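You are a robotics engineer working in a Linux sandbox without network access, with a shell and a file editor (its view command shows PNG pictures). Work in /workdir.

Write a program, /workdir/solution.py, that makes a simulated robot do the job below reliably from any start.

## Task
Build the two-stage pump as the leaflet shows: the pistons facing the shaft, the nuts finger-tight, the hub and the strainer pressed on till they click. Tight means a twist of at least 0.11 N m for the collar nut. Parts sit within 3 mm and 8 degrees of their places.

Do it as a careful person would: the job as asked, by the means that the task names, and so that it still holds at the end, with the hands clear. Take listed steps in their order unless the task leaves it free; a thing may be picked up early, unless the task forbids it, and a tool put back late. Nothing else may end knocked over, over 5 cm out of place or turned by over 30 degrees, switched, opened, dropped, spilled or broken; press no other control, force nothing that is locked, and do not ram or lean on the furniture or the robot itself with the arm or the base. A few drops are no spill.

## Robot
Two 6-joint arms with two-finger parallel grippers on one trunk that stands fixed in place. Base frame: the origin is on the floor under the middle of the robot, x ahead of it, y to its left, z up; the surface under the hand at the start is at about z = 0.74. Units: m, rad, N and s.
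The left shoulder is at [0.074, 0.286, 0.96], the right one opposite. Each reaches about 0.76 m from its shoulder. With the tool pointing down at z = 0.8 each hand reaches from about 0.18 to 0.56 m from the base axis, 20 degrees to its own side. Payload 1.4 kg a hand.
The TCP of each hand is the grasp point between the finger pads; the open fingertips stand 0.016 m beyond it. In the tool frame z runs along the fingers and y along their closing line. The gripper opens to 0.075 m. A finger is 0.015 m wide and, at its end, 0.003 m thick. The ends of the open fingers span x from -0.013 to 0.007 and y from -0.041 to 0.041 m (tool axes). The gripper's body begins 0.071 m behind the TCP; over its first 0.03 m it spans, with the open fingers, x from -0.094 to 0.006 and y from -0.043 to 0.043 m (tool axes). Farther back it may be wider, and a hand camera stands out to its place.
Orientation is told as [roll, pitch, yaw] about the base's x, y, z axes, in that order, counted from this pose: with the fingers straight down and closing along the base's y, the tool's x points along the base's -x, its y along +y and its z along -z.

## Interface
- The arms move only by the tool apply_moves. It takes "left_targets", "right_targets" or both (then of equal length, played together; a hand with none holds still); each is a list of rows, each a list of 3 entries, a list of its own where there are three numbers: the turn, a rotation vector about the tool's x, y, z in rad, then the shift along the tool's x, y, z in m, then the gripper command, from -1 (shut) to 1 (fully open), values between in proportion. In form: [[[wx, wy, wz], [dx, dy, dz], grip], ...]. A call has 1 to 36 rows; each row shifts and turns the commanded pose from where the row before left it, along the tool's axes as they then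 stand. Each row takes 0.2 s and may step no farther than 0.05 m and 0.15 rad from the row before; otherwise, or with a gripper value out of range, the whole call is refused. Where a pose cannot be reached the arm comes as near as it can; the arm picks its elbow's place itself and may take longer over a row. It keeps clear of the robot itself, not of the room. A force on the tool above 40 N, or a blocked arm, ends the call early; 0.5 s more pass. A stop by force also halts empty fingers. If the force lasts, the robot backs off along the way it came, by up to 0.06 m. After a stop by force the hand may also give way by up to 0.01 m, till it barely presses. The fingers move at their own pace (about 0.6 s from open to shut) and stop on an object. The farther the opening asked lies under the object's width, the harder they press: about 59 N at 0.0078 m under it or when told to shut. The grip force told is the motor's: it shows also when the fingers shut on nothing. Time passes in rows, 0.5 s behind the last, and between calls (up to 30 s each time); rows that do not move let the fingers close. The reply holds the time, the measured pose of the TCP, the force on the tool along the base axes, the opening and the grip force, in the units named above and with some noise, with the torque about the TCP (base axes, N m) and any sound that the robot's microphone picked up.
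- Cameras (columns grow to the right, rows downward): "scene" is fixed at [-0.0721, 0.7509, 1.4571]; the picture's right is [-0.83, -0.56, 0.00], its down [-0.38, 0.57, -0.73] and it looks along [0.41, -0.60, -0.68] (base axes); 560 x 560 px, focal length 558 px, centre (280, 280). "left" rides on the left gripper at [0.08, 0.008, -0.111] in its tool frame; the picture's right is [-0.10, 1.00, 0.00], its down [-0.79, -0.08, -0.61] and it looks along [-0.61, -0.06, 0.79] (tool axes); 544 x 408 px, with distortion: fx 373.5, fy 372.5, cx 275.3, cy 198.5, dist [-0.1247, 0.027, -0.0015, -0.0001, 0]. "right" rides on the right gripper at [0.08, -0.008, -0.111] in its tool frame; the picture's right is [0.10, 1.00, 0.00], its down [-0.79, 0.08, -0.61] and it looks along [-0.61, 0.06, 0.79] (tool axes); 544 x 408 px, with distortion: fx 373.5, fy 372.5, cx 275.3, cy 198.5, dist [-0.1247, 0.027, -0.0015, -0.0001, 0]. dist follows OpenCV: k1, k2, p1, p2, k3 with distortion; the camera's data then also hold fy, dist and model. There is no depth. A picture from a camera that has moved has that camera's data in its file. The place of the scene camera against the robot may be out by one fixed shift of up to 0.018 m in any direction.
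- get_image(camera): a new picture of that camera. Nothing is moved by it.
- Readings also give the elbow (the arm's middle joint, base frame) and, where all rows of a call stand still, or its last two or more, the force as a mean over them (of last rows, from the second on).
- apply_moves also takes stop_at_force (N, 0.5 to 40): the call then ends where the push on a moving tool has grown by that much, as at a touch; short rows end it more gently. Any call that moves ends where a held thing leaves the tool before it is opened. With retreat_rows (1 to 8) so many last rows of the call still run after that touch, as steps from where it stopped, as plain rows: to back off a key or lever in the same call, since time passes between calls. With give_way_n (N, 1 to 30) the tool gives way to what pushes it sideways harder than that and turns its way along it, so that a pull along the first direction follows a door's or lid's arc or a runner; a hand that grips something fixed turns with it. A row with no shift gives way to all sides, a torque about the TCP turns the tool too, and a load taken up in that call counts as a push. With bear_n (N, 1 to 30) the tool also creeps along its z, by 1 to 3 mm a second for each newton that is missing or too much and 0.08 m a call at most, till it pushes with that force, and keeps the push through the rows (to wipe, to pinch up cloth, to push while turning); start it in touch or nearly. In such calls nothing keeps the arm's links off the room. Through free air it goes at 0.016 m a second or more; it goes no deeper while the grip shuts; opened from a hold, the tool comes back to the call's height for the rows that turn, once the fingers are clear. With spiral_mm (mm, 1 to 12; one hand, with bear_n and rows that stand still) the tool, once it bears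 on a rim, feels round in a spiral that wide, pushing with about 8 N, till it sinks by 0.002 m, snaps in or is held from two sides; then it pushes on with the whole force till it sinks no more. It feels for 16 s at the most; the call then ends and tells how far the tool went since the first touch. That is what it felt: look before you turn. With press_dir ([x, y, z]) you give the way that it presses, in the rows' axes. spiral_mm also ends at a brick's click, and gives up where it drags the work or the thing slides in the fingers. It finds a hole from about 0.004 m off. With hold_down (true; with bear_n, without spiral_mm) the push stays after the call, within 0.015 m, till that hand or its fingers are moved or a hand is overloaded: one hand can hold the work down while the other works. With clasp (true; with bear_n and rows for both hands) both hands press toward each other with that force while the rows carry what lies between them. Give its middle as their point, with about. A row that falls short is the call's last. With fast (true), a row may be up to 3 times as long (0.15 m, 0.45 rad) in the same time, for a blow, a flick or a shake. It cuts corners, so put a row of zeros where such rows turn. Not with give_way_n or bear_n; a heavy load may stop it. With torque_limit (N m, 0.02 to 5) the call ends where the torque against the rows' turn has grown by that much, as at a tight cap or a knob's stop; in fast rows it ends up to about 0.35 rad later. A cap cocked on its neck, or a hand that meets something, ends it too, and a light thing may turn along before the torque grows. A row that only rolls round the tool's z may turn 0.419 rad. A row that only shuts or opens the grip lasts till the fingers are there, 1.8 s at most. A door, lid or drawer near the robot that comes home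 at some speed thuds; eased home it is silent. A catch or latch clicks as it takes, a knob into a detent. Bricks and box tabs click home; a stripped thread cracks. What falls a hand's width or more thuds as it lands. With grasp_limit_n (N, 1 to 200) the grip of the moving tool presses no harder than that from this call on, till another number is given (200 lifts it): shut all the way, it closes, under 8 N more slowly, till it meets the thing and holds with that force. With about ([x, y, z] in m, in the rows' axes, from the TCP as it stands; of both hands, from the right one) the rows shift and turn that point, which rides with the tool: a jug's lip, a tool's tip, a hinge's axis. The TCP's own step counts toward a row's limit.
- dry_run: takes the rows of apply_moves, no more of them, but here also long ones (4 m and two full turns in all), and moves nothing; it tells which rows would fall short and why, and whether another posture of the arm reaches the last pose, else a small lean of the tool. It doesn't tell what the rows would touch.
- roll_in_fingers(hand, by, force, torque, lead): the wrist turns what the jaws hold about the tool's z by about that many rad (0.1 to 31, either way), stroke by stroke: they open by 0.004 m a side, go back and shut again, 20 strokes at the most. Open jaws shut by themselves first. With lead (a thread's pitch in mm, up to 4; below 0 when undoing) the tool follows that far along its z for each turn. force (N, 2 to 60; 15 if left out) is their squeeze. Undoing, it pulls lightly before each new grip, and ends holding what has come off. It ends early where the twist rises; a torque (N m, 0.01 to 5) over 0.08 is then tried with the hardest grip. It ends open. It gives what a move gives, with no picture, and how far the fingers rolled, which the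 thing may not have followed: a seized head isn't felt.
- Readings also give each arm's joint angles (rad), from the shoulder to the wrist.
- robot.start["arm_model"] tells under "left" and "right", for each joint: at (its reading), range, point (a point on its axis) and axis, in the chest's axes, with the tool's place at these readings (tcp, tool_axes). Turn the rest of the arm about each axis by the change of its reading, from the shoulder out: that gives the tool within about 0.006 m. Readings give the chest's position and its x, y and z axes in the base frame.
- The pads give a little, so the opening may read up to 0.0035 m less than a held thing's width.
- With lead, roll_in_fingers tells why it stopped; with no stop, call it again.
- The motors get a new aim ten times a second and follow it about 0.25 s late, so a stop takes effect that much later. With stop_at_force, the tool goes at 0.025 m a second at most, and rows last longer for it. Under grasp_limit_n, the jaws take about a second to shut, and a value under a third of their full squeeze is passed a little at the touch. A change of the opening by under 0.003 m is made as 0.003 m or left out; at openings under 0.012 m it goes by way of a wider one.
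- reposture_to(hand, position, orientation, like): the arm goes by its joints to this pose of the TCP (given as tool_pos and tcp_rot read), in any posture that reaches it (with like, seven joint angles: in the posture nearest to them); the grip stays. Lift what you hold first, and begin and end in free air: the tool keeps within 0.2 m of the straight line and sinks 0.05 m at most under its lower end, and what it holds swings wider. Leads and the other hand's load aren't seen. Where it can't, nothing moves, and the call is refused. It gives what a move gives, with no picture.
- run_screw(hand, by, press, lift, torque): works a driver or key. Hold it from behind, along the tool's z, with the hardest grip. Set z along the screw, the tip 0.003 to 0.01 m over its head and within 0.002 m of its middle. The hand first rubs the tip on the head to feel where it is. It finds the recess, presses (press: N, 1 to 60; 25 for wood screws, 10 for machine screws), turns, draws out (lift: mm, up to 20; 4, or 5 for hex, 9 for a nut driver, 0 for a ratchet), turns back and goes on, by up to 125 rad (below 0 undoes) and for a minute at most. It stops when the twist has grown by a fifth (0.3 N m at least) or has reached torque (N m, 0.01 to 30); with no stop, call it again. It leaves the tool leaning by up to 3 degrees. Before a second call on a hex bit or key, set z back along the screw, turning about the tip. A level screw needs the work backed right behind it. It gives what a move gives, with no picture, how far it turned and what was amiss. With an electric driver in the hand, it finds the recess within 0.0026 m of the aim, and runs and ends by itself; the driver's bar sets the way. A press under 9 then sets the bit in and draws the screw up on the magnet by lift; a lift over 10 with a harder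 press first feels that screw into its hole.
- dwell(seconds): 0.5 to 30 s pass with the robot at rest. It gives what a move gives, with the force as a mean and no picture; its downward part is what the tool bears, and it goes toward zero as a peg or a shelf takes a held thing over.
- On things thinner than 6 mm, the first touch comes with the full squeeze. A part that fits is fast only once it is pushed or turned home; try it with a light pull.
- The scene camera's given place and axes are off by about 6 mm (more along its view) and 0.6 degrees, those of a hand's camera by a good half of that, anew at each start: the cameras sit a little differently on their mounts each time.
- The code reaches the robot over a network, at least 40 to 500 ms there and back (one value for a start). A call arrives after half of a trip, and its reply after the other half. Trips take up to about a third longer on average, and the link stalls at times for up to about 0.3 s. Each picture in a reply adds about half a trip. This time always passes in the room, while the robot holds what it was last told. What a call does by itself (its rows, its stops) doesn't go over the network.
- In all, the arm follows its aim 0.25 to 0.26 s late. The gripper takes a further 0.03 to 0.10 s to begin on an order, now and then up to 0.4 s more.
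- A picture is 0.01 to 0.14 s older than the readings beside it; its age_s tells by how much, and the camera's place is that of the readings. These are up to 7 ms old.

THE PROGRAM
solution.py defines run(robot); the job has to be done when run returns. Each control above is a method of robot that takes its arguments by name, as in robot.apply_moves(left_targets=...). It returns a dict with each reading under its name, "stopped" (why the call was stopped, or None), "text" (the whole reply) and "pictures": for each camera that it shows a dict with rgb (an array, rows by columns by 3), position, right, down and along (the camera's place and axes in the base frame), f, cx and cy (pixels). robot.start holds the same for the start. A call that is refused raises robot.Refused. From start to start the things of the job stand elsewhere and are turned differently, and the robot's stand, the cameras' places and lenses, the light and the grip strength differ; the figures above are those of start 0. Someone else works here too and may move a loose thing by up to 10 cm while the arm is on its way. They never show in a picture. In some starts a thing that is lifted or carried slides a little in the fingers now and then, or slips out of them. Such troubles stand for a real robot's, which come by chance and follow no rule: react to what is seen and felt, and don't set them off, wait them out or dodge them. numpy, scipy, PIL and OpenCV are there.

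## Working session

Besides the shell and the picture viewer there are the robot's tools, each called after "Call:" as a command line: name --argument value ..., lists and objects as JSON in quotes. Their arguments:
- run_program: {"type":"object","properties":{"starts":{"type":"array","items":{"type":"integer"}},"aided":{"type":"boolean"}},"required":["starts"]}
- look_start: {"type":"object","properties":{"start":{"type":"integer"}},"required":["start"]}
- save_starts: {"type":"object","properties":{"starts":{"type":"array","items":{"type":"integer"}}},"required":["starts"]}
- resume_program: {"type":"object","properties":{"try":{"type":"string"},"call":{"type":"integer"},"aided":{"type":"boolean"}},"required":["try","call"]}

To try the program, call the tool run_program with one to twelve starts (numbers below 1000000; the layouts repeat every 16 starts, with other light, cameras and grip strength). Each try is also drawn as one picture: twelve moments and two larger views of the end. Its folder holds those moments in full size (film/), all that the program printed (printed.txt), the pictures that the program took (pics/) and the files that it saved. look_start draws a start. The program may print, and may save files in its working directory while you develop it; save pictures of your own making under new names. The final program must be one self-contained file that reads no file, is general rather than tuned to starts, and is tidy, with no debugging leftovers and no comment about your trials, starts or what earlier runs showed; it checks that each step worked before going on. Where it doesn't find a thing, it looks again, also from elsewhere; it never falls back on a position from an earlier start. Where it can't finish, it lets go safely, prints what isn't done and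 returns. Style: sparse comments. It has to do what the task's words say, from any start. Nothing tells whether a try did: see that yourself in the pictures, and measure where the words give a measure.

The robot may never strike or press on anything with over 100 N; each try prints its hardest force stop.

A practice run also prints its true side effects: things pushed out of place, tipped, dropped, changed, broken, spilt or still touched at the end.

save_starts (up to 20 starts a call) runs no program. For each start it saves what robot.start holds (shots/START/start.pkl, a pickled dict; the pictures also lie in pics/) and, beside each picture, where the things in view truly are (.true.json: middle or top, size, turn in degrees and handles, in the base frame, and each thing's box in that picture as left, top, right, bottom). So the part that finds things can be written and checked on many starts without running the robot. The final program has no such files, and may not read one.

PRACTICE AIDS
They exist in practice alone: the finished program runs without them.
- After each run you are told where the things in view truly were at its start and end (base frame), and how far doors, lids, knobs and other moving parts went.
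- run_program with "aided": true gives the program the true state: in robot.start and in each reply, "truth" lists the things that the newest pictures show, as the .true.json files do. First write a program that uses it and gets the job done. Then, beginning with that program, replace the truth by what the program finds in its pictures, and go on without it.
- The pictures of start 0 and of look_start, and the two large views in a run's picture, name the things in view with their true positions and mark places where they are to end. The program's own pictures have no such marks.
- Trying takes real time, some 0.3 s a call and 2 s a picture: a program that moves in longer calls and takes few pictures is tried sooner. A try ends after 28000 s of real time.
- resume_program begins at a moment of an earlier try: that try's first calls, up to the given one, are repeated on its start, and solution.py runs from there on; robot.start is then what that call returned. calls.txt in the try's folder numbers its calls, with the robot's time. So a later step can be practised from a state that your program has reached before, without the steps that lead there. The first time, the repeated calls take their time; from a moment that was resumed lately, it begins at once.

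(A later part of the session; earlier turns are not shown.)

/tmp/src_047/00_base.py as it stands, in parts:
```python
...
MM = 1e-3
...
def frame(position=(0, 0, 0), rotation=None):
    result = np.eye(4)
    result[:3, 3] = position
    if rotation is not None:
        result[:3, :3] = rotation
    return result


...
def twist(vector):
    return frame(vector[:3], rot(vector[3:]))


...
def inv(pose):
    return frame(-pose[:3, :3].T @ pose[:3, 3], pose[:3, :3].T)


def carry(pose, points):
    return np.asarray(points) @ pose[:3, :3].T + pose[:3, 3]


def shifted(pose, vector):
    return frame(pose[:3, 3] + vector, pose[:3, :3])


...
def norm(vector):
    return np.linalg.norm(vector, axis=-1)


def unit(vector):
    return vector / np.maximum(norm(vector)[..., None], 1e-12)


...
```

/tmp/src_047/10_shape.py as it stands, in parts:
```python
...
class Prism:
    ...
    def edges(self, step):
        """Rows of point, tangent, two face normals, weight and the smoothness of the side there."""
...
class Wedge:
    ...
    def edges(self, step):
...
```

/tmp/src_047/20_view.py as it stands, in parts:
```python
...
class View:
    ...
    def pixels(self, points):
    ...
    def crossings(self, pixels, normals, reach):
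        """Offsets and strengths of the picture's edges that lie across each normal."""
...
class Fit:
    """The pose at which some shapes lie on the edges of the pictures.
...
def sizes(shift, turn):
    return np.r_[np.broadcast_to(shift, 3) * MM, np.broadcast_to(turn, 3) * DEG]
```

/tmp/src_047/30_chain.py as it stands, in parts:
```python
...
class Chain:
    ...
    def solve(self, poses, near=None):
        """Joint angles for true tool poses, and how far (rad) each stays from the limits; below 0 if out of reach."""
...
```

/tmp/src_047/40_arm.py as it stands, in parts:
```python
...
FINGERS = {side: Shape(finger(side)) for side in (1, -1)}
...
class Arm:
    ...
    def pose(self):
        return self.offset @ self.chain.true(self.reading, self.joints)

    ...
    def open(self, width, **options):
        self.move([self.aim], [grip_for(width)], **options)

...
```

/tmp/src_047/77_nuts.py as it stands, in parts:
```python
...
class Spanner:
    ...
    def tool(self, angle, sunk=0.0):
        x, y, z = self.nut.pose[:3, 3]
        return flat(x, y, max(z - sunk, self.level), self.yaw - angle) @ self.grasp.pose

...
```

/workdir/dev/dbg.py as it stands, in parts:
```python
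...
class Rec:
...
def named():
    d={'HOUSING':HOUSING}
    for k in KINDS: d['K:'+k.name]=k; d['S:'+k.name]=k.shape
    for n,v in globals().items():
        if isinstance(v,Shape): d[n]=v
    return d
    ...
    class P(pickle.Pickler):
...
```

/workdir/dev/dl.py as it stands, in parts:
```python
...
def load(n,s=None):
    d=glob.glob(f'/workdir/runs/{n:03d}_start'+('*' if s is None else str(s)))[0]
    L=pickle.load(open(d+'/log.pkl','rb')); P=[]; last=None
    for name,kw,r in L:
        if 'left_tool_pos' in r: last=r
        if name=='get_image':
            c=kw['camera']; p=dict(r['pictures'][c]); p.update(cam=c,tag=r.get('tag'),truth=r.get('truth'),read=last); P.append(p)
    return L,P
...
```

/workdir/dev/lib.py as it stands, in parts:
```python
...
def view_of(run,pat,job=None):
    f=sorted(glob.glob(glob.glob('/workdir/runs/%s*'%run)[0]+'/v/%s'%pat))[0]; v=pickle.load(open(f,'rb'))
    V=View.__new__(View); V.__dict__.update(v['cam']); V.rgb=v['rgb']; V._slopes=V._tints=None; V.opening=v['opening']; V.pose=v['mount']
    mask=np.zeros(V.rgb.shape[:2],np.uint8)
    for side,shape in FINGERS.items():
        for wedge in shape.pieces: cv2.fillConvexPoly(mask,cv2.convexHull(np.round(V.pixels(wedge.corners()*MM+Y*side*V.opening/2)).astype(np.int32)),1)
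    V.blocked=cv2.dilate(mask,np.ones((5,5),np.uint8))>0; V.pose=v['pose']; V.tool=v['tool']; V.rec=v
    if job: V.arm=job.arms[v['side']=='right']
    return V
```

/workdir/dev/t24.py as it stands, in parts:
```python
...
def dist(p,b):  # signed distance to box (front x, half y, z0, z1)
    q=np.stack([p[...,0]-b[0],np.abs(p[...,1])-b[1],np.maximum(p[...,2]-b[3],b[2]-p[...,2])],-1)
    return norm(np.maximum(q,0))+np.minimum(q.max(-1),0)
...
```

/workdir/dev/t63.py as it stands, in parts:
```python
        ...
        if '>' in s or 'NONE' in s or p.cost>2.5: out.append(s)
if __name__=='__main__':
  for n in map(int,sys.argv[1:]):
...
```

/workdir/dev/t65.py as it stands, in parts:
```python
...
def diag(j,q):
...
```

```bash
cd /workdir; cat src/70_survey*
```

```text
# ---------------------------------------------------------------- looking around

def heading_of(arm, point):
    away = np.asarray(point)[:2] - arm.chain.shoulder[:2]
    return math.atan2(away[1], away[0])


def gaze(arm, point, height, rotation):
    """The tool pose at that height from which the camera sees the point beside the fingertips."""
    ray, eye = rotation @ [-0.42, 0, 0.91], rotation @ arm.mount[:3, 3]
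    return frame(point - ray * (point[2] - height - eye[2]) / ray[2] - eye, rotation)


def leaning(heading, yaw, outward, sideways=0.0):
    return rot(Z * heading) @ rot([sideways, -outward, 0]) @ rot(Z * yaw) @ DOWN


def scan_for_pump(view):
    """Likely poses of the pump housing, the best first."""
    offsets = np.mgrid[-0.16:0.16:0.004, -0.2:0.2:0.004].reshape(2, -1).T
    found, layers = [], view.layers()
    for yaw in np.arange(-20, 21, 5) * DEG:
        pose = flat(0.45, 0.04, TABLE, yaw)
        _, points, _, normals, _ = (column[::4] for column in view.edges(HOUSING, pose))
        score = np.zeros(len(offsets))
        for some in batches(len(offsets)):
            pixels = view.pixels(points + np.pad(offsets[some], ((0, 0), (0, 1)))[:, None])
            cell = np.clip(np.round(pixels), 0, np.array(view.rgb.shape[1::-1]) - 1).astype(int)
            score[some] = (layers[layer_of(normals), cell[..., 1], cell[..., 0]] * view.shows(pixels)).mean(1)
        for _ in range(3):
            k = score.argmax()
            found.append((score[k], shifted(pose, np.r_[offsets[k], 0])))
            score[norm(offsets - offsets[k]) < 0.015] = -1
    return [pose for _, pose in sorted(found, key=lambda pair: -pair[0])[:10]]


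class Survey:
    """Finds the pump, measures both arms against it, and finds the parts."""

    def __init__(self, arms, scene):
        self.arms, self.scene, self.views, self.round = arms, scene, [], 0
        self.blanket = Relief([slab(0.1, 0.7, -0.7, 0.7, 0.86), slab(0.66, 0.9, -0.7, 0.7, 0.95),
                               slab(0.71, 0.9, -0.7, 0.7, 1.05)], scene.ground)

    def cover(self):
        """Heights that also clear the parts whose places aren't known."""
        return self.blanket if self.scene.pump is None else Relief(self.scene.skins(()), self.blanket)

    def park(self, arm, relief):
        heading = math.copysign(55 * DEG, arm.chain.shoulder[1])
        pose = frame(np.r_[arm.chain.shoulder[:2] + polar(0.27, heading), 0.96], leaning(heading, 0, 0.1))
        if norm(arm.pose[:3, 3] - pose[:3, 3]) > 0.03:
            arm.travel(pose, relief)

    def make_way(self, arm, relief):
        for other in self.arms:
            if other is not arm:
                self.park(other, relief)

    def visit(self, arm, pose):
        """The view from a tool pose, or None if the arm can't get there."""
        for known in (False, True)[:1 + bool(self.scene.parts)]:
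            with contextlib.suppress(Trouble):
                relief = self.scene.relief() if known else self.cover()
                self.make_way(arm, relief)
                arm.travel(pose, relief)
                return arm.look()
        return None

    def peek(self, arm, point, yaw, height, outward=0.0, sideways=0.0):
        poses = np.array([gaze(arm, point, height, leaning(heading_of(arm, point), yaw * DEG, outward + more, sideways))
                          for more in np.arange(0, 0.5, 0.05)])
        able = np.flatnonzero(arm.chain.solve(poses)[1] > 0.05)
        return self.visit(arm, poses[able[0]]) if len(able) else None

    def measure_camera(self, arm):
        views = [arm.look()]
        for width in (0.04, 0.015):
            arm.open(width)
            views.append(arm.look())
        quality = arm.find_mount(views)
        note("mount", arm.side, quality, untwist(inv(arm.told_mount) @ arm.mount) * 1e3)  #dbg
        arm.open(0)
        arm.sight = arm.look()

    def first_sight(self, arm, view):
        """Fits the pump while the arm's errors are still unknown."""
        fits = []
        for pose in scan_for_pump(view):
            about = pose @ frame(Z * 0.03)
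            fit = best_fit([(view, HOUSING, pose, ())], about, sizes(20, 4), (12, 8, 5, 3, 2), scatter(sizes(4, 3), 4), 0.55)
            fits.append((fit.quality, fit.move @ pose))
            if fit.quality > 0.55:
                break
        quality, pose = max(fits, key=lambda pair: pair[0])
        note("first sight", arm.side, quality, untwist(pose))  #dbg
        if quality < 0.47:
            return False
        if self.scene.pump is None:
            self.scene.pump = flat(*pose[:2, 3], TABLE, yaw_of(pose))
        fit = Fit([(view, HOUSING, pose, ())], frame(view.tool[:3, 3]), sizes(10, 3), (3, 2))
        arm.chain.learn(view.joints, view.reading, self.scene.pump @ inv(fit.move @ pose) @ view.tool, fit.info)
        return True

    def measure_arm(self, arm):
        rounds = [(0, 0.96, 0.15, 0), (-45, 0.89, 0.45, 0.1), (-90, 0.95, 0.1, -0.12), (-50, 0.9, -0.1, 0.12),
                  (-5, 0.89, 0.4, -0.12), (40, 0.97, 0.35, 0.15), (90, 0.9, 0.2, -0.05), (35, 0.9, 0.0, -0.12)]
        for stance in rounds:
            view = self.peek(arm, np.r_[(0.45, 0.04) if self.scene.pump is None else self.scene.pump[:2, 3], 0.78], *stance)
            if not view:
                continue
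            self.views.append(copy.copy(view))
            if not arm.chain.sightings:
                self.first_sight(arm, view)
                continue
            fit = best_fit([(view, HOUSING, self.scene.pump, ())], frame(view.tool[:3, 3]), sizes(10, 2),
                           (12, 8, 5, 3, 2), scatter(sizes(3, 1), 8), 0.55)
            note("pump", arm.side, fit.quality, fit.state * 1e3)  #dbg
            if fit.quality > 0.45:
                arm.adjust(view, fit)
        if len(arm.chain.sightings) < 4:
            raise Failure("the pump housing can't be found")

    def centre_on_robot(self):
        """Moves the pump in the model to where it leaves the shoulders at their given places."""
        given = np.array([arm.chain.shoulder for arm in self.arms])
        found = np.array([carry(arm.chain.base, arm.chain.shoulder) for arm in self.arms])
        turn = wrap(math.atan2(*np.diff(given, axis=0)[0, 1::-1]) - math.atan2(*np.diff(found, axis=0)[0, 1::-1]))
        move = flat(*given.mean(0)[:2], 0, turn) @ flat(*-found.mean(0)[:2])
        self.scene.pump = move @ self.scene.pump
        for arm in self.arms:
            arm.chain.rebase(move)
            arm.offset = np.eye(4)

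    def worth(self, view, spots):
        """How well a view shows each of the spots."""
        rays = view.pose[:3, 3] - spots
        seen = view.shows(view.pixels(spots + 0.02 * np.array([X, Y, -X, -Y, 2 * Z])[:, None])).all(0)
        seen &= view.clear(spots, [(HOUSING, self.scene.pump)])
        return seen * np.minimum(1, (0.31 / norm(rays)) ** 2 * unit(rays)[:, 2] / 0.8) * (norm(rays) < 0.4)

    def viewpoints(self, spots, need):
        """Arms and tool poses that show each of the spots as well as it needs."""
        options, worth = [], []
        for arm in self.arms:
            poses = np.array([frame(np.r_[arm.chain.shoulder[:2] + polar(radius, heading), 0.91],
                                    leaning(heading, yaw * DEG, outward))
                              for heading in (np.arange(-90, 91, 15) + 6 * self.round % 15) * DEG
                              for radius in (0.2, 0.27, 0.34, 0.41, 0.48)
                              for yaw in np.arange(-80, 81, 40) + 17 * self.round % 40 - 17 for outward in (-0.25, 0, 0.25)])
            view = copy.copy(arm.sight)
            poses = poses[self.blanket.rise(poses, hand_cloud(0), MARGIN) < -0.01]
            for pose in poses[strain(arm, poses, self.blanket) < 0.9]:
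                view.pose = pose @ arm.mount
                options.append((arm, pose))
                worth.append(self.worth(view, spots))
        worth, chosen = np.array(worth), []
        while (gain := np.minimum(worth, need).sum(1)).max() > 0.012 * len(spots):
            chosen.append(options[gain.argmax()])
            need = np.maximum(need - worth[gain.argmax()], 0)
            worth[gain.argmax()] = 0
        note("views", len(chosen), need.mean(), (need > 0.3).mean())  #dbg
        return sorted(chosen, key=lambda option: -heading_of(option[0], option[1][:, 3]) * option[0].chain.shoulder[1])

    def locate(self, arm, view, shift=3, turn=1):
        """Corrects the tool's pose by the pump, if the view shows enough of it."""
        scene = self.scene
        marks = [(HOUSING, scene.pump)] + [part.solid for kind in (PLATE, CARRIER) for part in scene.fitted(kind)]
        if not view.shows(view.pixels(carry(scene.pump, HOUSING.points[::20]))).mean() > 0.15:
            return False
        others = self.nearby(arm, view)
        sights = [(view, shape, pose, [other for other in others if other[1] is not pose]) for shape, pose in marks]
        sigma = sizes(shift, turn)
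        fit = best_fit(sights, frame(view.tool[:3, 3]), sigma, (9, 4, 2), scatter(sigma * 0.6, 4), 0.5)
        note("  pump", fit.quality, fit.count, fit.state * 1e3, fit.spread * 1e3)  #dbg
        found = fit.quality > 0.42 and fit.weakest > 0.25 and fit.count > 60
        if found:
            arm.adjust(view, fit)
        show(view, "pump", sights)  #dbg
        return found

    def nearby(self, arm, view, without=()):
        """The solids that may hide something in this arm's view."""
        held = [(arm.load.kind.shape, view.tool @ arm.hold)] if arm.load and arm.load not in without else []
        return held + [solid for solid in self.scene.solids([arm.load, *without])
                       if norm(solid[1][:2, 3] - view.tool[:2, 3]) < 0.16 + solid[0].radius]

    def tour(self, spots, need, done):
        """Looks over the spots till `done()` says that it is enough."""
        chosen = self.viewpoints(spots, need)
        self.round += 1
        for arm in sorted(self.arms, key=lambda arm: -sum(owner is arm for owner, _ in chosen)):
            for pose in (pose for owner, pose in chosen if owner is arm and not done()):
                if view := self.visit(arm, pose):
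                    self.locate(arm, view)
                    take_stock(view, self.scene)
                    show(view, "stock", [(view, *part.solid, ()) for part in self.scene.loose()])  #dbg
        return done()

    def spots(self, centre=(0.44, 0.03), span=(0.24, 0.53)):
        grid = np.mgrid[-span[0]:span[0]:0.025, -span[1]:span[1]:0.025].reshape(2, -1).T + centre
        grid = grid[np.array([self.scene.in_reach(spot) for spot in grid])]
        return np.c_[grid, self.scene.floor.heights[self.scene.floor.cells(grid)] + 0.012]

    def find_parts(self):
        scene, spots = self.scene, self.spots()
        need = np.full(len(spots), 0.75)
        while self.views:
            view = self.views.pop()
            view.arm.place(view)
            if len(self.views) % 2 and self.locate(view.arm, view):
                take_stock(view, scene)
                need = np.maximum(need - self.worth(view, spots) * 0.7, 0)
        for attempt in range(3):
            scene.astray = set(scene.missing() if attempt > 1 else ())
            if self.tour(spots, need, lambda: not scene.missing()):
                break
            note("missing", [kind.name for kind in scene.missing()])  #dbg
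            need = np.full(len(spots), 0.9)
        scene.patch = ConvexHull(np.vstack([carry(pose, shape.hull)[:, :2] for shape, pose in scene.solids()])).equations

    def review(self, part):
        """Looks afresh at a part and what is around it."""
        spots = self.spots(part.middle[:2], (0.05, 0.05))
        for other in self.scene.loose():
            other.range = np.inf
        if len(spots):
            self.tour(spots, np.full(len(spots), 1.0), lambda: False)

    def search(self, kind, place):
        """Looks for a part that has gone: first around its last place, then everywhere."""
        def done():
            return kind not in self.scene.missing()

        self.scene.astray.add(kind)
        note("SEARCH", kind.name, place)  #dbg
        for spots in (self.spots(place[:2], (0.08, 0.08)), self.spots(place[:2], (0.15, 0.15)), self.spots(), self.spots()):
            if done() or len(spots) and self.tour(spots, np.full(len(spots), 1.3), done):
                return
        if not self.scene.loose(kind):
            raise Failure(f"no {kind.name} can be found")

    def calibrate(self):
        for arm in self.arms:
            self.park(arm, self.blanket)
            self.measure_camera(arm)
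        for arm in self.arms:
            self.measure_arm(arm)
        for _ in range(3):
            self.centre_on_robot()
        self.scene.sort_out()
        note("pump at", untwist(self.scene.pump), [arm.chain.errors * 1e3 for arm in self.arms])  #dbg
```

```bash
cd /workdir; cat > dev/t74.py <<'E'
from lib import *
run=sys.argv[1]
N=named()
for pat in sys.argv[2:]:
    V=view_of(run,pat); r=V.rec
    solids=[(N[n],p) for n,p in r['solids']]; others=[(N[n],p) for n,p in r['others']]
    eye=V.pose[:3,3]; mid=carry(solids[0][1],solids[0][0].middle); ray=unit(mid-eye)
    a=unit(np.cross(ray,Y)); about=frame(mid,np.c_[a,np.cross(ray,a),ray])
    print(pat,'dist %.0f'%(norm(mid-eye)*1e3),'cam',r['cam'])
    out=[]
    for d in range(-6,9,1):
        s=[(V,sh,shifted(p,ray*d*MM),others) for sh,p in solids]
        f=Fit(s,about,sizes((1,1,0),(1,1,2)),(4,3,2,2)); out.append('%d:%.3f'%(d,f.quality))
    print(' '.join(out))
    if 'held' in pat:
        V.blocked=np.zeros_like(V.blocked)
        mid=carry(V.tool,Z*0.0); ray=unit(mid-eye); a=unit(np.cross(ray,Y)); about=frame(mid,np.c_[a,np.cross(ray,a),ray]); out=[]
        for d in range(-6,13,1):
            s=[(V,shape,shifted(V.tool@frame(Y*side*V.opening/2),ray*d*MM),solids) for side,shape in FINGERS.items()]
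            f=Fit(s,about,sizes((1,1,0),(.3,.3,.3)),(4,3,2,2)); out.append('%d:%.3f'%(d,f.quality))
        print('fingers',' '.join(out))
E
cd dev; python t74.py 047_start84 '0129*held*' '0129*pump*' '0161*held*' '0161*pump*' '0082*part*' 2>&1 | cut -c1-260; cd ..; python dev/vv.py 047_start84 129 82 -s 2 -n 2
```

```text
0129*held* dist 159 cam {'focal': array([373.5, 372.5]), 'centre': array([275.3, 198.5]), 'dist': array([-0.12,  0.03, -0.  , -0.  ,  0.  ])}
-6:0.469 -5:0.489 -4:0.511 -3:0.528 -2:0.537 -1:0.546 0:0.548 1:0.547 2:0.535 3:0.516 4:0.495 5:0.469 6:0.446 7:0.420 8:0.394
fingers -6:0.378 -5:0.386 -4:0.395 -3:0.402 -2:0.412 -1:0.421 0:0.431 1:0.435 2:0.441 3:0.444 4:0.441 5:0.440 6:0.439 7:0.436 8:0.431 9:0.416 10:0.409 11:0.400 12:0.390
0129*pump* dist 150 cam {'focal': array([373.5, 372.5]), 'centre': array([275.3, 198.5]), 'dist': array([-0.12,  0.03, -0.  , -0.  ,  0.  ])}
-6:0.303 -5:0.330 -4:0.355 -3:0.402 -2:0.429 -1:0.512 0:0.576 1:0.519 2:0.457 3:0.388 4:0.354 5:0.288 6:0.287 7:0.279 8:0.240
0161*held* dist 159 cam {'focal': array([373.5, 372.5]), 'centre': array([275.3, 198.5]), 'dist': array([-0.12,  0.03, -0.  , -0.  ,  0.  ])}
-6:0.462 -5:0.493 -4:0.512 -3:0.529 -2:0.539 -1:0.545 0:0.543 1:0.537 2:0.529 3:0.512 4:0.494 5:0.470 6:0.444 7:0.419 8:0.393
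fingers -6:0.372 -5:0.386 -4:0.389 -3:0.393 -2:0.404 -1:0.410 0:0.414 1:0.420 2:0.432 3:0.431 4:0.426 5:0.427 6:0.425 7:0.415 8:0.408 9:0.401 10:0.395 11:0.382 12:0.378
0161*pump* dist 152 cam {'focal': array([373.5, 372.5]), 'centre': array([275.3, 198.5]), 'dist': array([-0.12,  0.03, -0.  , -0.  ,  0.  ])}
-6:0.273 -5:0.342 -4:0.370 -3:0.396 -2:0.443 -1:0.523 0:0.577 1:0.518 2:0.454 3:0.371 4:0.343 5:0.290 6:0.291 7:0.261 8:0.252
0082*part* dist 177 cam {'focal': array([373.5, 372.5]), 'centre': array([275.3, 198.5]), 'dist': array([-0.12,  0.03, -0.  , -0.  ,  0.  ])}
-6:0.576 -5:0.596 -4:0.613 -3:0.623 -2:0.626 -1:0.622 0:0.617 1:0.610 2:0.600 3:0.587 4:0.570 5:0.549 6:0.526 7:0.502 8:0.479
3
```

View /workdir/tmp/v.png

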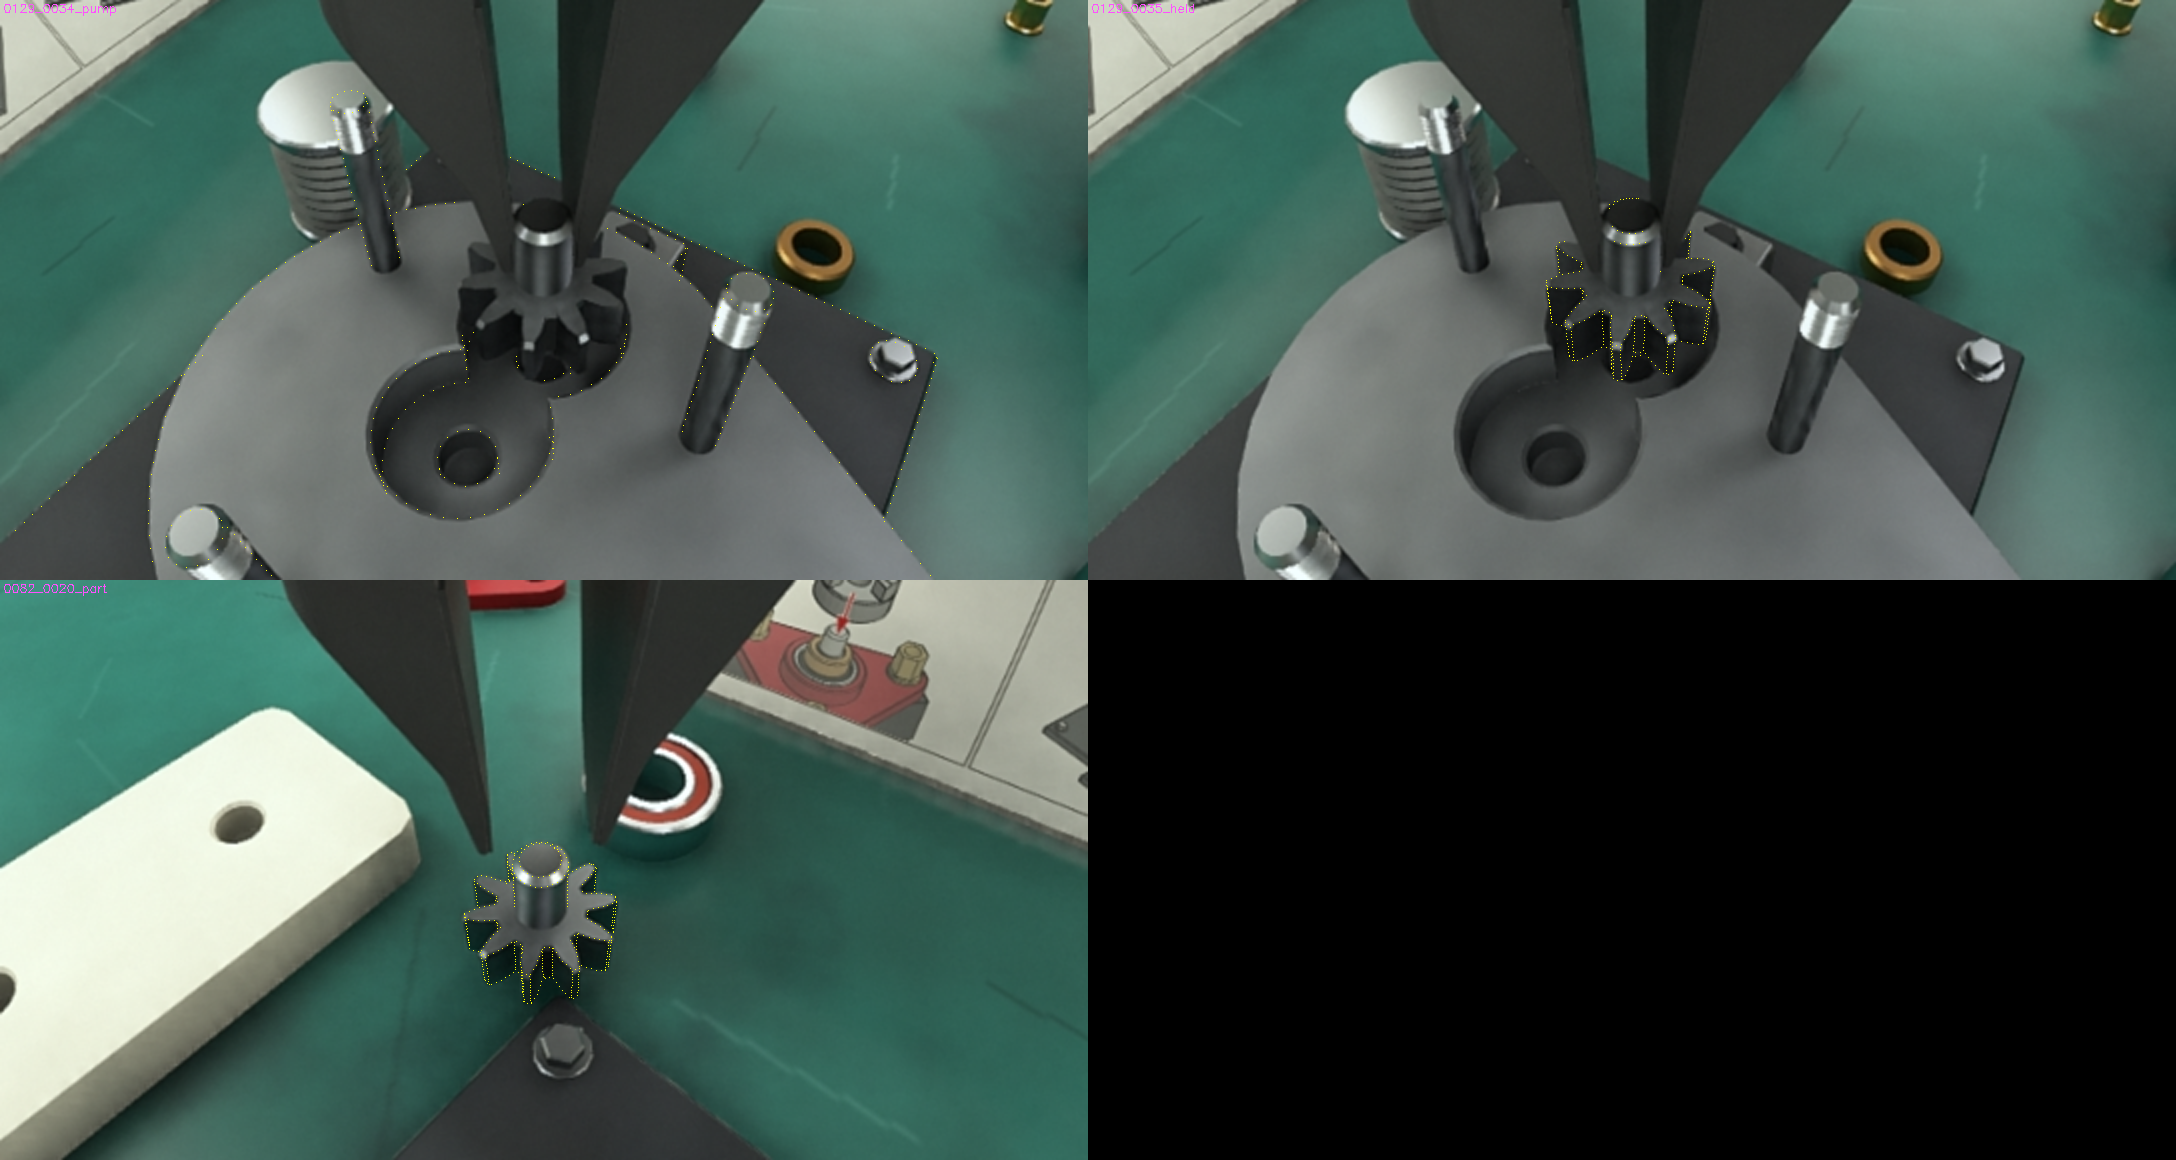

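```bash
cd /workdir; python - <<'E'
import glob,pickle
for d in sorted(glob.glob('runs/047*')):
    seen={}
    for f in sorted(glob.glob(d+'/v/*'))[:40]:
        v=pickle.load(open(f,'rb')); seen[v['side']]=v['cam']
    print(d[-8:],{k:(c['focal'].tolist(),c['centre'].tolist(),c['dist'].round(3).tolist()[:2]) for k,c in seen.items()})
E
sed -n 123,150p runs/047_start84/log.txt | cut -c1-170; ls runs/047_start84/v | grep "^02[2-5]" | tr '\n' ' '
```

```text
_start75 {'right': ([373.5, 372.5], [275.3, 198.5], [-0.125, 0.027]), 'left': ([373.5, 372.5], [275.3, 198.5], [-0.125, 0.027])}
_start76 {'right': ([373.5, 372.5], [275.3, 198.5], [-0.125, 0.027]), 'left': ([373.5, 372.5], [275.3, 198.5], [-0.125, 0.027])}
_start77 {'right': ([373.5, 372.5], [275.3, 198.5], [-0.125, 0.027]), 'left': ([373.5, 372.5], [275.3, 198.5], [-0.125, 0.027])}
_start79 {'right': ([373.5, 372.5], [275.3, 198.5], [-0.125, 0.027]), 'left': ([373.5, 372.5], [275.3, 198.5], [-0.125, 0.027])}
_start80 {'right': ([373.5, 372.5], [275.3, 198.5], [-0.125, 0.027]), 'left': ([373.5, 372.5], [275.3, 198.5], [-0.125, 0.027])}
_start81 {'right': ([373.5, 372.5], [275.3, 198.5], [-0.125, 0.027]), 'left': ([373.5, 372.5], [275.3, 198.5], [-0.125, 0.027])}
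_start82 {'right': ([373.5, 372.5], [275.3, 198.5], [-0.125, 0.027]), 'left': ([373.5, 372.5], [275.3, 198.5], [-0.125, 0.027])}
_start83 {'right': ([373.5, 372.5], [275.3, 198.5], [-0.125, 0.027]), 'left': ([373.5, 372.5], [275.3, 198.5], [-0.125, 0.027])}
_start84 {'right': ([373.5, 372.5], [275.3, 198.5], [-0.125, 0.027]), 'left': ([373.5, 372.5], [275.3, 198.5], [-0.125, 0.027])}
_start86 {'right': ([373.5, 372.5], [275.3, 198.5], [-0.125, 0.027]), 'left': ([373.5, 372.5], [275.3, 198.5], [-0.125, 0.027])}
_start88 {'right': ([373.5, 372.5], [275.3, 198.5], [-0.125, 0.027]), 'left': ([373.5, 372.5], [275.3, 198.5], [-0.125, 0.027])}
_start90 {'right': ([373.5, 372.5], [275.3, 198.5], [-0.125, 0.027]), 'left': ([373.5, 372.5], [275.3, 198.5], [-0.125, 0.027])}
 210 port plate left 0.545 True tool [7.0 -0.0] [0.307 0.376 0.749] 37
 212   seen port plate [5.4 2.4 -0.0 0.0 -0.0 -9.6]
 214   part 0.655 0.628 631 [0.4 -0.3 5.4 0.0 -0.0 0.0]
 222   closed 36.7 37 0 [-0.8 -1.0 1.2 4.4 -0.4 1.5] [1.7 -0.8 9.6]
 224   held 0.722 568 [-3.5 0.2 2.3 1.6 -5.3 -0.9] slid 0.723 wide 0.723 [-3.6 0.1 2.4 2.4 -4.9 -0.4]
 226   pump 0.648 122 [-0.496 -0.210 -0.023 -0.604 -1.081 -0.345] [1.0 0.6 0.5 5.4 6.2 3.5]
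 226   held 0.644 568 [-0.1 -0.1 0.2 1.7 1.4 -2.5] slid 0.644 wide 0.644 [-0.1 -0.1 0.2 2.4 1.6 -2.4]
 226   align [1.0 -0.5 3.0 -3.2 2.9 -2.6]
 230   pump 0.644 128 [0.6 1.3 -0.3 -0.2 -2.0 3.7] [0.7 0.4 0.4 4.5 5.5 2.8]
 230   held 0.658 558 [-0.0 -0.0 -0.0 0.9 4.5 -3.7] slid 0.658 wide 0.659 [-0.0 -0.0 0.0 1.3 4.9 -3.6]
 230   align [0.2 1.4 -0.4 -2.2 -5.3 6.2]
 235   pump 0.616 131 [0.7 0.6 -0.1 2.9 4.3 1.5] [0.7 0.4 0.4 4.5 5.1 2.8]
 235   held 0.647 558 [0.0 -0.0 -0.0 1.1 7.6 -3.8] slid 0.647 wide 0.647 [0.0 -0.0 -0.0 1.5 8.3 -3.8]
 235   align [0.1 0.7 -0.2 -3.7 -1.9 4.4]
 240   press 53.5 [-0.5 0.3 -53.2 2.7 -1.2 -1.9] [-2.2 -0.3 3.1] 
 241   spiral 52.4 [-2.7 2.2 3.4] the left tool went since the first touch: [-0.0004, 0.0002, -0.0003]
 242   press 52.7 [0.3 0.7 -52.3 -13.3 3.0 -2.0] [-1.2 1.3 3.3] 
 245   pump 0.65 123 [-0.8 -1.7 0.3 -0.6 0.9 -3.4] [1.2 0.7 0.4 6.3 9.3 3.2]
 245   held 0.641 553 [0.5 -0.2 0.1 -1.2 -3.7 -52.3] slid 0.642 wide 0.644 [0.5 -0.2 0.1 -1.6 -4.3 -54.5]
 245   align [-2.0 1.1 1.4 -10.3 5.6 54.3]
 250   pump 0.656 132 [0.3 0.5 0.2 0.1 0.3 3.0] [0.8 0.5 0.4 4.8 6.4 2.5]
 250   held 0.648 550 [0.0 -0.0 -0.0 -0.3 2.8 0.4] slid 0.648 wide 0.649 [0.0 -0.0 -0.0 -0.3 3.0 0.4]
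 250   align [0.1 0.5 -0.4 -2.7 2.3 5.9]
 255   press 52.9 [1.2 0.1 -52.3 0.9 -0.7 -3.5] [2.5 -1.0 5.7] 
 256   spiral 4.41 [2.5 -2.0 3.1] the left tool went since the first touch: [-0.0015, 0.0012, -0.0484]
 257   home 4.08 [2.7 -0.2 7.7] 
 262   pump 0.596 788 [1.0 -0.4 0.2 7.8 6.1 -1.1] [0.2 0.2 0.2 2.1 2.3 2.0]
 262   fitted port plate 0.708 429 [0.0 -0.1 0.1 -0.1 -0.5 -16.6] [0.0 -0.1 45.9 -0.1 -0.5 -16.6]
0224_0065_held.pkl 0226_0066_pump.pkl 0226_0067_held.pkl 0230_0068_pump.pkl 0230_0069_held.pkl 0235_0070_pump.pkl 0235_0071_held.pkl 0245_0072_pump.pkl 0245_0073_held.pkl 0250_0074_pump.pkl 0250_0075_held.pkl 
```

```bash
cd /workdir; cat > dev/t75.py <<'E'
from lib import *
N=named()
def lens_fit(views,verbose=False):
    # views: list of (V, solids, others)
    f0,c0,d0=views[0][0].focal.copy(),views[0][0].centre.copy(),views[0][0].dist.copy()
    L=np.zeros(5); sig=np.array([.05,10,10,.05,.01])
    def setl(V,L): V.focal=f0*(1+L[0])*np.array([1,1+L[4]]); V.centre=c0+L[1:3]; V.dist=d0+np.r_[L[3],0,0,0,0]
    for it,reach in enumerate((4,3,2,2,2,2,2,2)):
        H=np.diag(sig**-2.); g=-L/sig**2; per=[]; Q=[]
        for V,solids,others in views:
            setl(V,L); rows=[]
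            for sh,p in solids:
                _,pts,px,n,w=V.edges(sh,p,others)
                if not len(pts): continue
                J=[]; P=V.pose
                for k in range(6):
                    V.pose=P@twist(np.eye(6)[k]*1e-5); J.append(((V.pixels(pts)-px)*n).sum(1)*1e5)
                V.pose=P
                for k in range(5):
                    setl(V,L+np.eye(5)[k]*1e-5); J.append(((V.pixels(pts)-px)*n).sum(1)*1e5)
                setl(V,L)
                off,st=V.crossings(px,n,reach); blur=max(.6,reach*.3)
                pull=st*np.exp(-.5*(off/blur)**2); tot=pull.sum(1); aim=(pull*off).sum(1)/(tot+1e-9)
                tr=w*tot/(tot+.25)/(.5)**2
                rows.append((np.array(J).T,aim,tr,(w*(st*np.exp(-.5*off**2/.81)).max(1)).sum(),w.sum()))
            J,aim,tr=[np.concatenate([r[k] for r in rows]) for k in range(3)]
            Q.append(sum(r[3] for r in rows)/(sum(r[4] for r in rows)+5))
            A=J.T@(J*tr[:,None]); b=J.T@(tr*aim); App=A[:6,:6]+np.diag(sizes(20,5)**-2.)
            H+=A[6:,6:]-A[6:,:6]@np.linalg.solve(App,A[:6,6:]); g+=b[6:]-A[6:,:6]@np.linalg.solve(App,b[:6]); per.append((App,A[:6,6:],b[:6]))
        dL=np.linalg.solve(H,g); L=L+dL
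        for (V,_,_),(App,B,b) in zip(views,per): V.pose=V.pose@twist(np.linalg.solve(App,b-B@dL))
        if it==0: q0=np.mean(Q)
    return L,np.sqrt(np.diag(np.linalg.inv(H))),q0,np.mean(Q)
if __name__=='__main__':
  for run in sys.argv[1:]:
    by={'left':[],'right':[]}
    for f in sorted(glob.glob(glob.glob('/workdir/runs/%s*'%run)[0]+'/v/*pump*'))[:40]:
        V=view_of(run,f.split('/')[-1]); r=V.rec
        if sum(len(p) for p in r['px'])<300 or len(by[r['side']])>9: continue
        by[r['side']].append((V,[(N[n],p) for n,p in r['solids']][:1],[(N[n],p) for n,p in r['others'] if n!='HOUSING']))
    for side,views in by.items():
        if len(views)<3: continue
        L,s,q0,q=lens_fit(views); print(run,side,len(views),'f%% %.2f cx %.1f cy %.1f k1 %.3f asp%% %.2f'%(L[0]*100,L[1],L[2],L[3],L[4]*100),'sd %.2f %.1f %.1f %.3f'%(s[0]*100,*s[1:4]),'q %.3f %.3f'%(q0,q),flush=True)
E
cd dev; time python t75.py 047_start84 047_start75 047_start76 047_start77 047_start79 047_start80 2>&1 | cut -c1-200
```

```text
047_start84 left 10 f% 0.50 cx -4.2 cy 5.8 k1 -0.018 asp% -0.18 sd 0.07 0.4 0.6 0.001 q 0.610 0.619
047_start84 right 4 f% 1.71 cx 0.4 cy 17.3 k1 -0.033 asp% -0.27 sd 0.17 0.8 1.6 0.002 q 0.661 0.672
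047_start75 left 7 f% -0.02 cx -6.2 cy -2.3 k1 -0.008 asp% -0.30 sd 0.14 0.5 0.9 0.002 q 0.627 0.650
047_start75 right 10 f% 0.08 cx 3.0 cy -0.3 k1 -0.004 asp% -0.37 sd 0.09 0.4 0.5 0.001 q 0.594 0.600
047_start76 left 7 f% 1.41 cx -2.7 cy 3.8 k1 -0.015 asp% -0.41 sd 0.15 0.6 1.2 0.002 q 0.582 0.603
047_start76 right 10 f% 1.02 cx -3.3 cy 2.9 k1 -0.005 asp% -0.51 sd 0.10 0.4 0.7 0.001 q 0.631 0.637
047_start77 left 10 f% 0.65 cx -8.3 cy 4.9 k1 -0.011 asp% -0.42 sd 0.08 0.5 0.6 0.001 q 0.624 0.638
047_start77 right 10 f% 1.58 cx 2.6 cy 4.2 k1 -0.016 asp% 0.35 sd 0.15 0.5 1.0 0.001 q 0.418 0.520
047_start79 left 7 f% 0.36 cx -3.9 cy 1.2 k1 -0.011 asp% -0.17 sd 0.13 0.6 0.9 0.001 q 0.574 0.587
047_start79 right 10 f% 0.05 cx -1.8 cy -1.4 k1 -0.002 asp% 0.04 sd 0.10 0.4 0.7 0.001 q 0.601 0.605
047_start80 left 10 f% -0.99 cx -1.0 cy 0.6 k1 -0.011 asp% 0.22 sd 0.08 0.4 0.6 0.001 q 0.552 0.568
047_start80 right 10 f% 0.79 cx 0.9 cy -2.4 k1 0.002 asp% -0.26 sd 0.10 0.4 0.8 0.001 q 0.612 0.640
real	0m10.813s
user	0m10.915s
sys	0m0.276s
```

```bash
cd /workdir/dev; python t74.py 047_start84 '0214*part*' '0224*held*' '0235*held*' '0235*pump*' '0262*pump*' '0262*fitted*' 2>&1 | cut -c1-230 | sed 's/cam {.*//'; cd ..; python dev/vv.py 047_start84 214 224 235 -s 2 -n 2
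```

```text
0214*part* dist 163 
-6:0.301 -5:0.338 -4:0.374 -3:0.412 -2:0.486 -1:0.586 0:0.695 1:0.646 2:0.540 3:0.472 4:0.419 5:0.392 6:0.365 7:0.341 8:0.307
0224*held* dist 157 
-6:0.296 -5:0.321 -4:0.347 -3:0.401 -2:0.494 -1:0.639 0:0.724 1:0.618 2:0.498 3:0.432 4:0.378 5:0.348 6:0.322 7:0.286 8:0.252
fingers -6:0.409 -5:0.426 -4:0.465 -3:0.508 -2:0.543 -1:0.567 0:0.571 1:0.555 2:0.522 3:0.483 4:0.447 5:0.414 6:0.386 7:0.365 8:0.351 9:0.331 10:0.309 11:0.239 12:0.273
0235*held* dist 157 
-6:0.238 -5:0.268 -4:0.301 -3:0.362 -2:0.434 -1:0.559 0:0.647 1:0.565 2:0.456 3:0.361 4:0.343 5:0.312 6:0.287 7:0.252 8:0.245
fingers -6:0.344 -5:0.354 -4:0.384 -3:0.428 -2:0.466 -1:0.494 0:0.503 1:0.502 2:0.486 3:0.458 4:0.419 5:0.381 6:0.347 7:0.328 8:0.310 9:0.297 10:0.277 11:0.260 12:0.263
0235*pump* dist 199 
-6:0.320 -5:0.388 -4:0.404 -3:0.441 -2:0.458 -1:0.560 0:0.626 1:0.562 2:0.464 3:0.416 4:0.425 5:0.405 6:0.387 7:0.348 8:0.304
0262*pump* dist 197 
-6:0.332 -5:0.358 -4:0.377 -3:0.405 -2:0.459 -1:0.520 0:0.551 1:0.522 2:0.448 3:0.425 4:0.425 5:0.422 6:0.395 7:0.376 8:0.400
0262*fitted* dist 195 
-6:0.422 -5:0.450 -4:0.468 -3:0.497 -2:0.559 -1:0.656 0:0.707 1:0.658 2:0.567 3:0.478 4:0.410 5:0.379 6:0.313 7:0.291 8:0.312
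4
```

View /workdir/tmp/v.png

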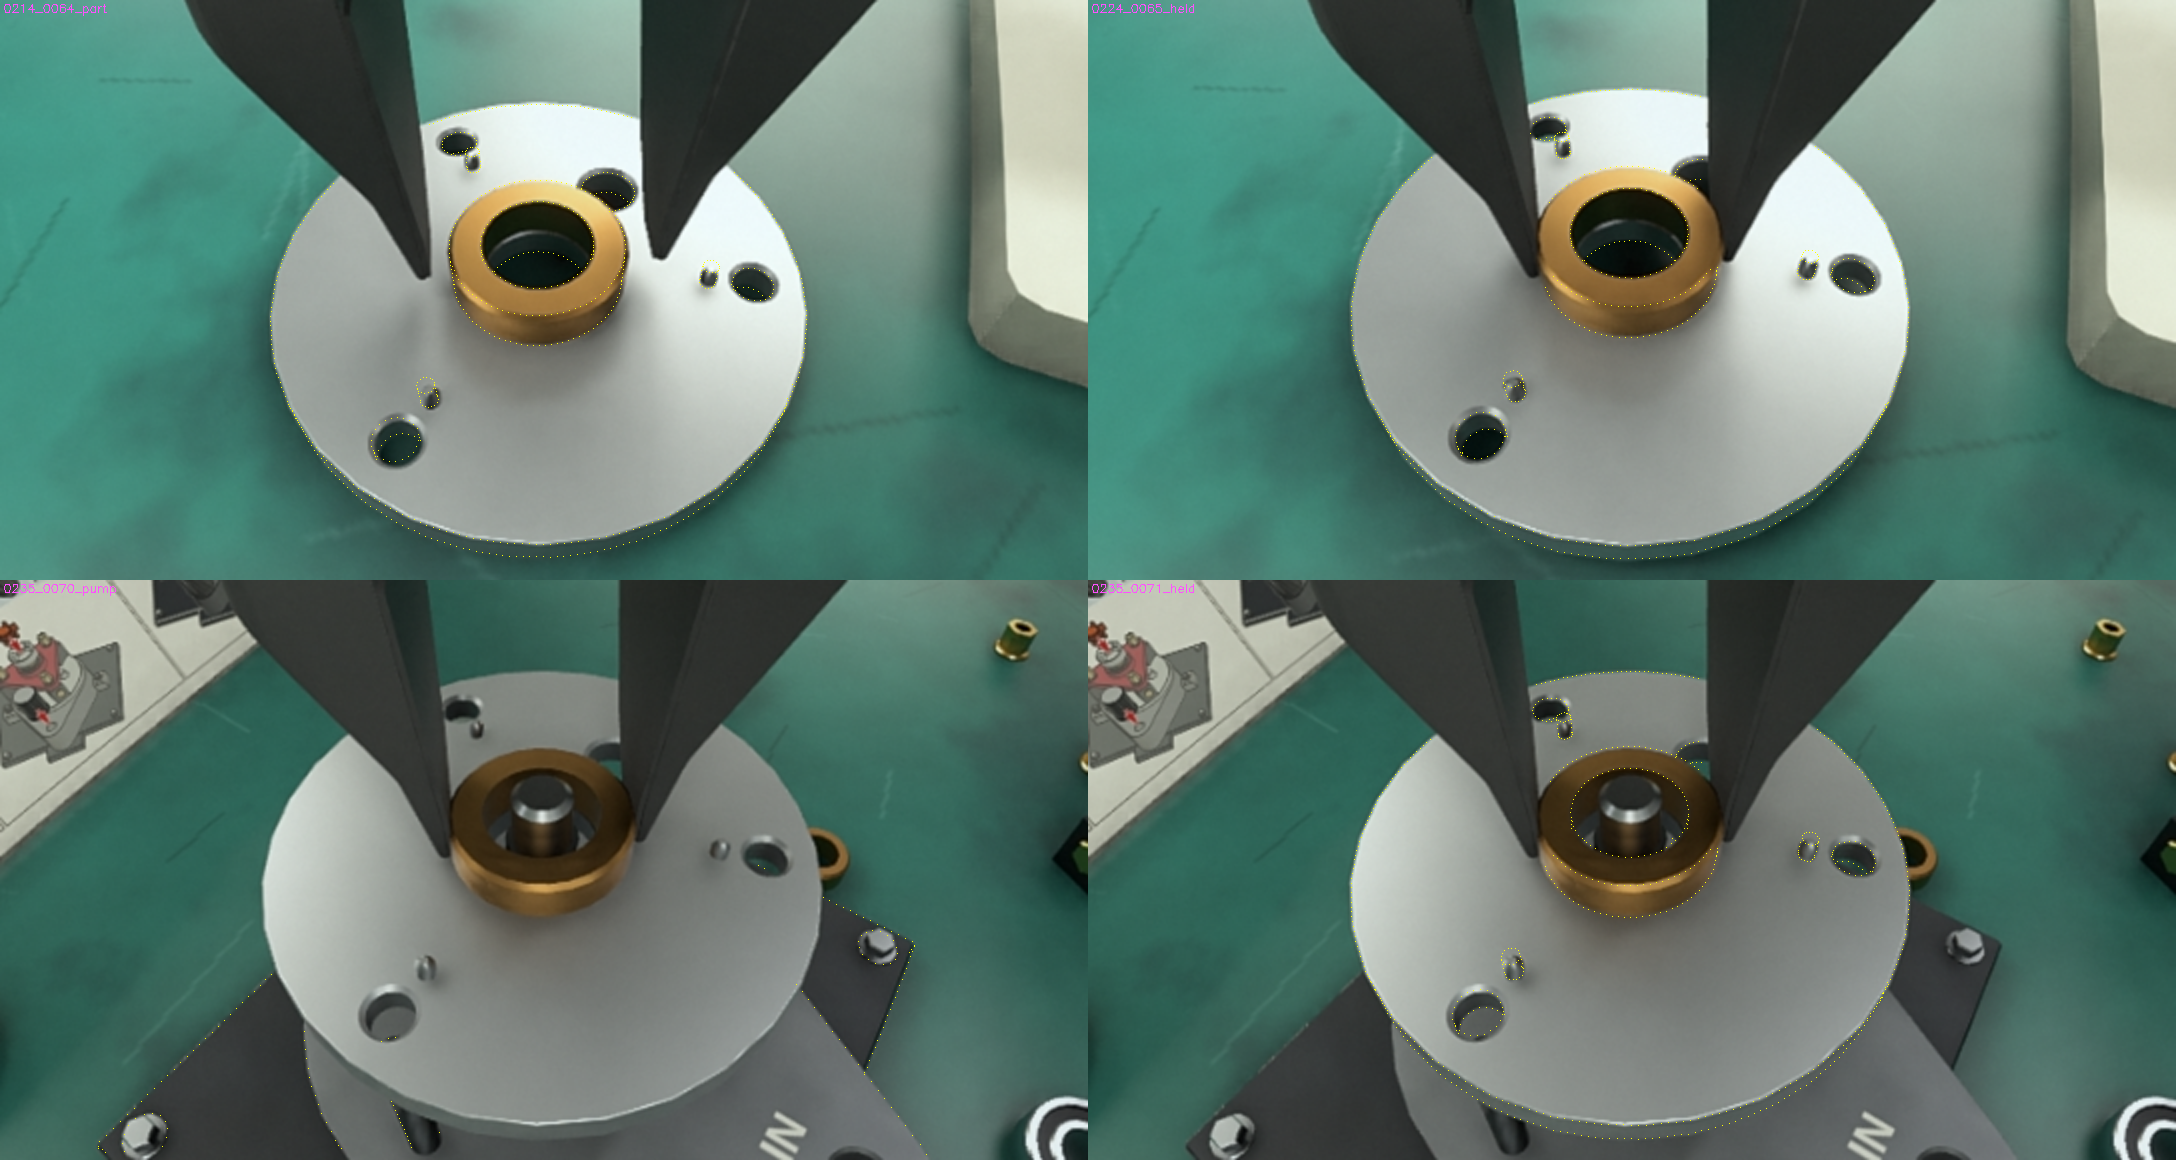

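Call:
save_starts --starts '[84,77,90]'

```text
shots/84: start.pkl, pics/000_scene.true.json, pics/000_right.true.json, pics/000_left.true.json
shots/77: start.pkl, pics/000_scene.true.json, pics/000_right.true.json, pics/000_left.true.json
shots/90: start.pkl, pics/000_scene.true.json, pics/000_right.true.json, pics/000_left.true.json
```

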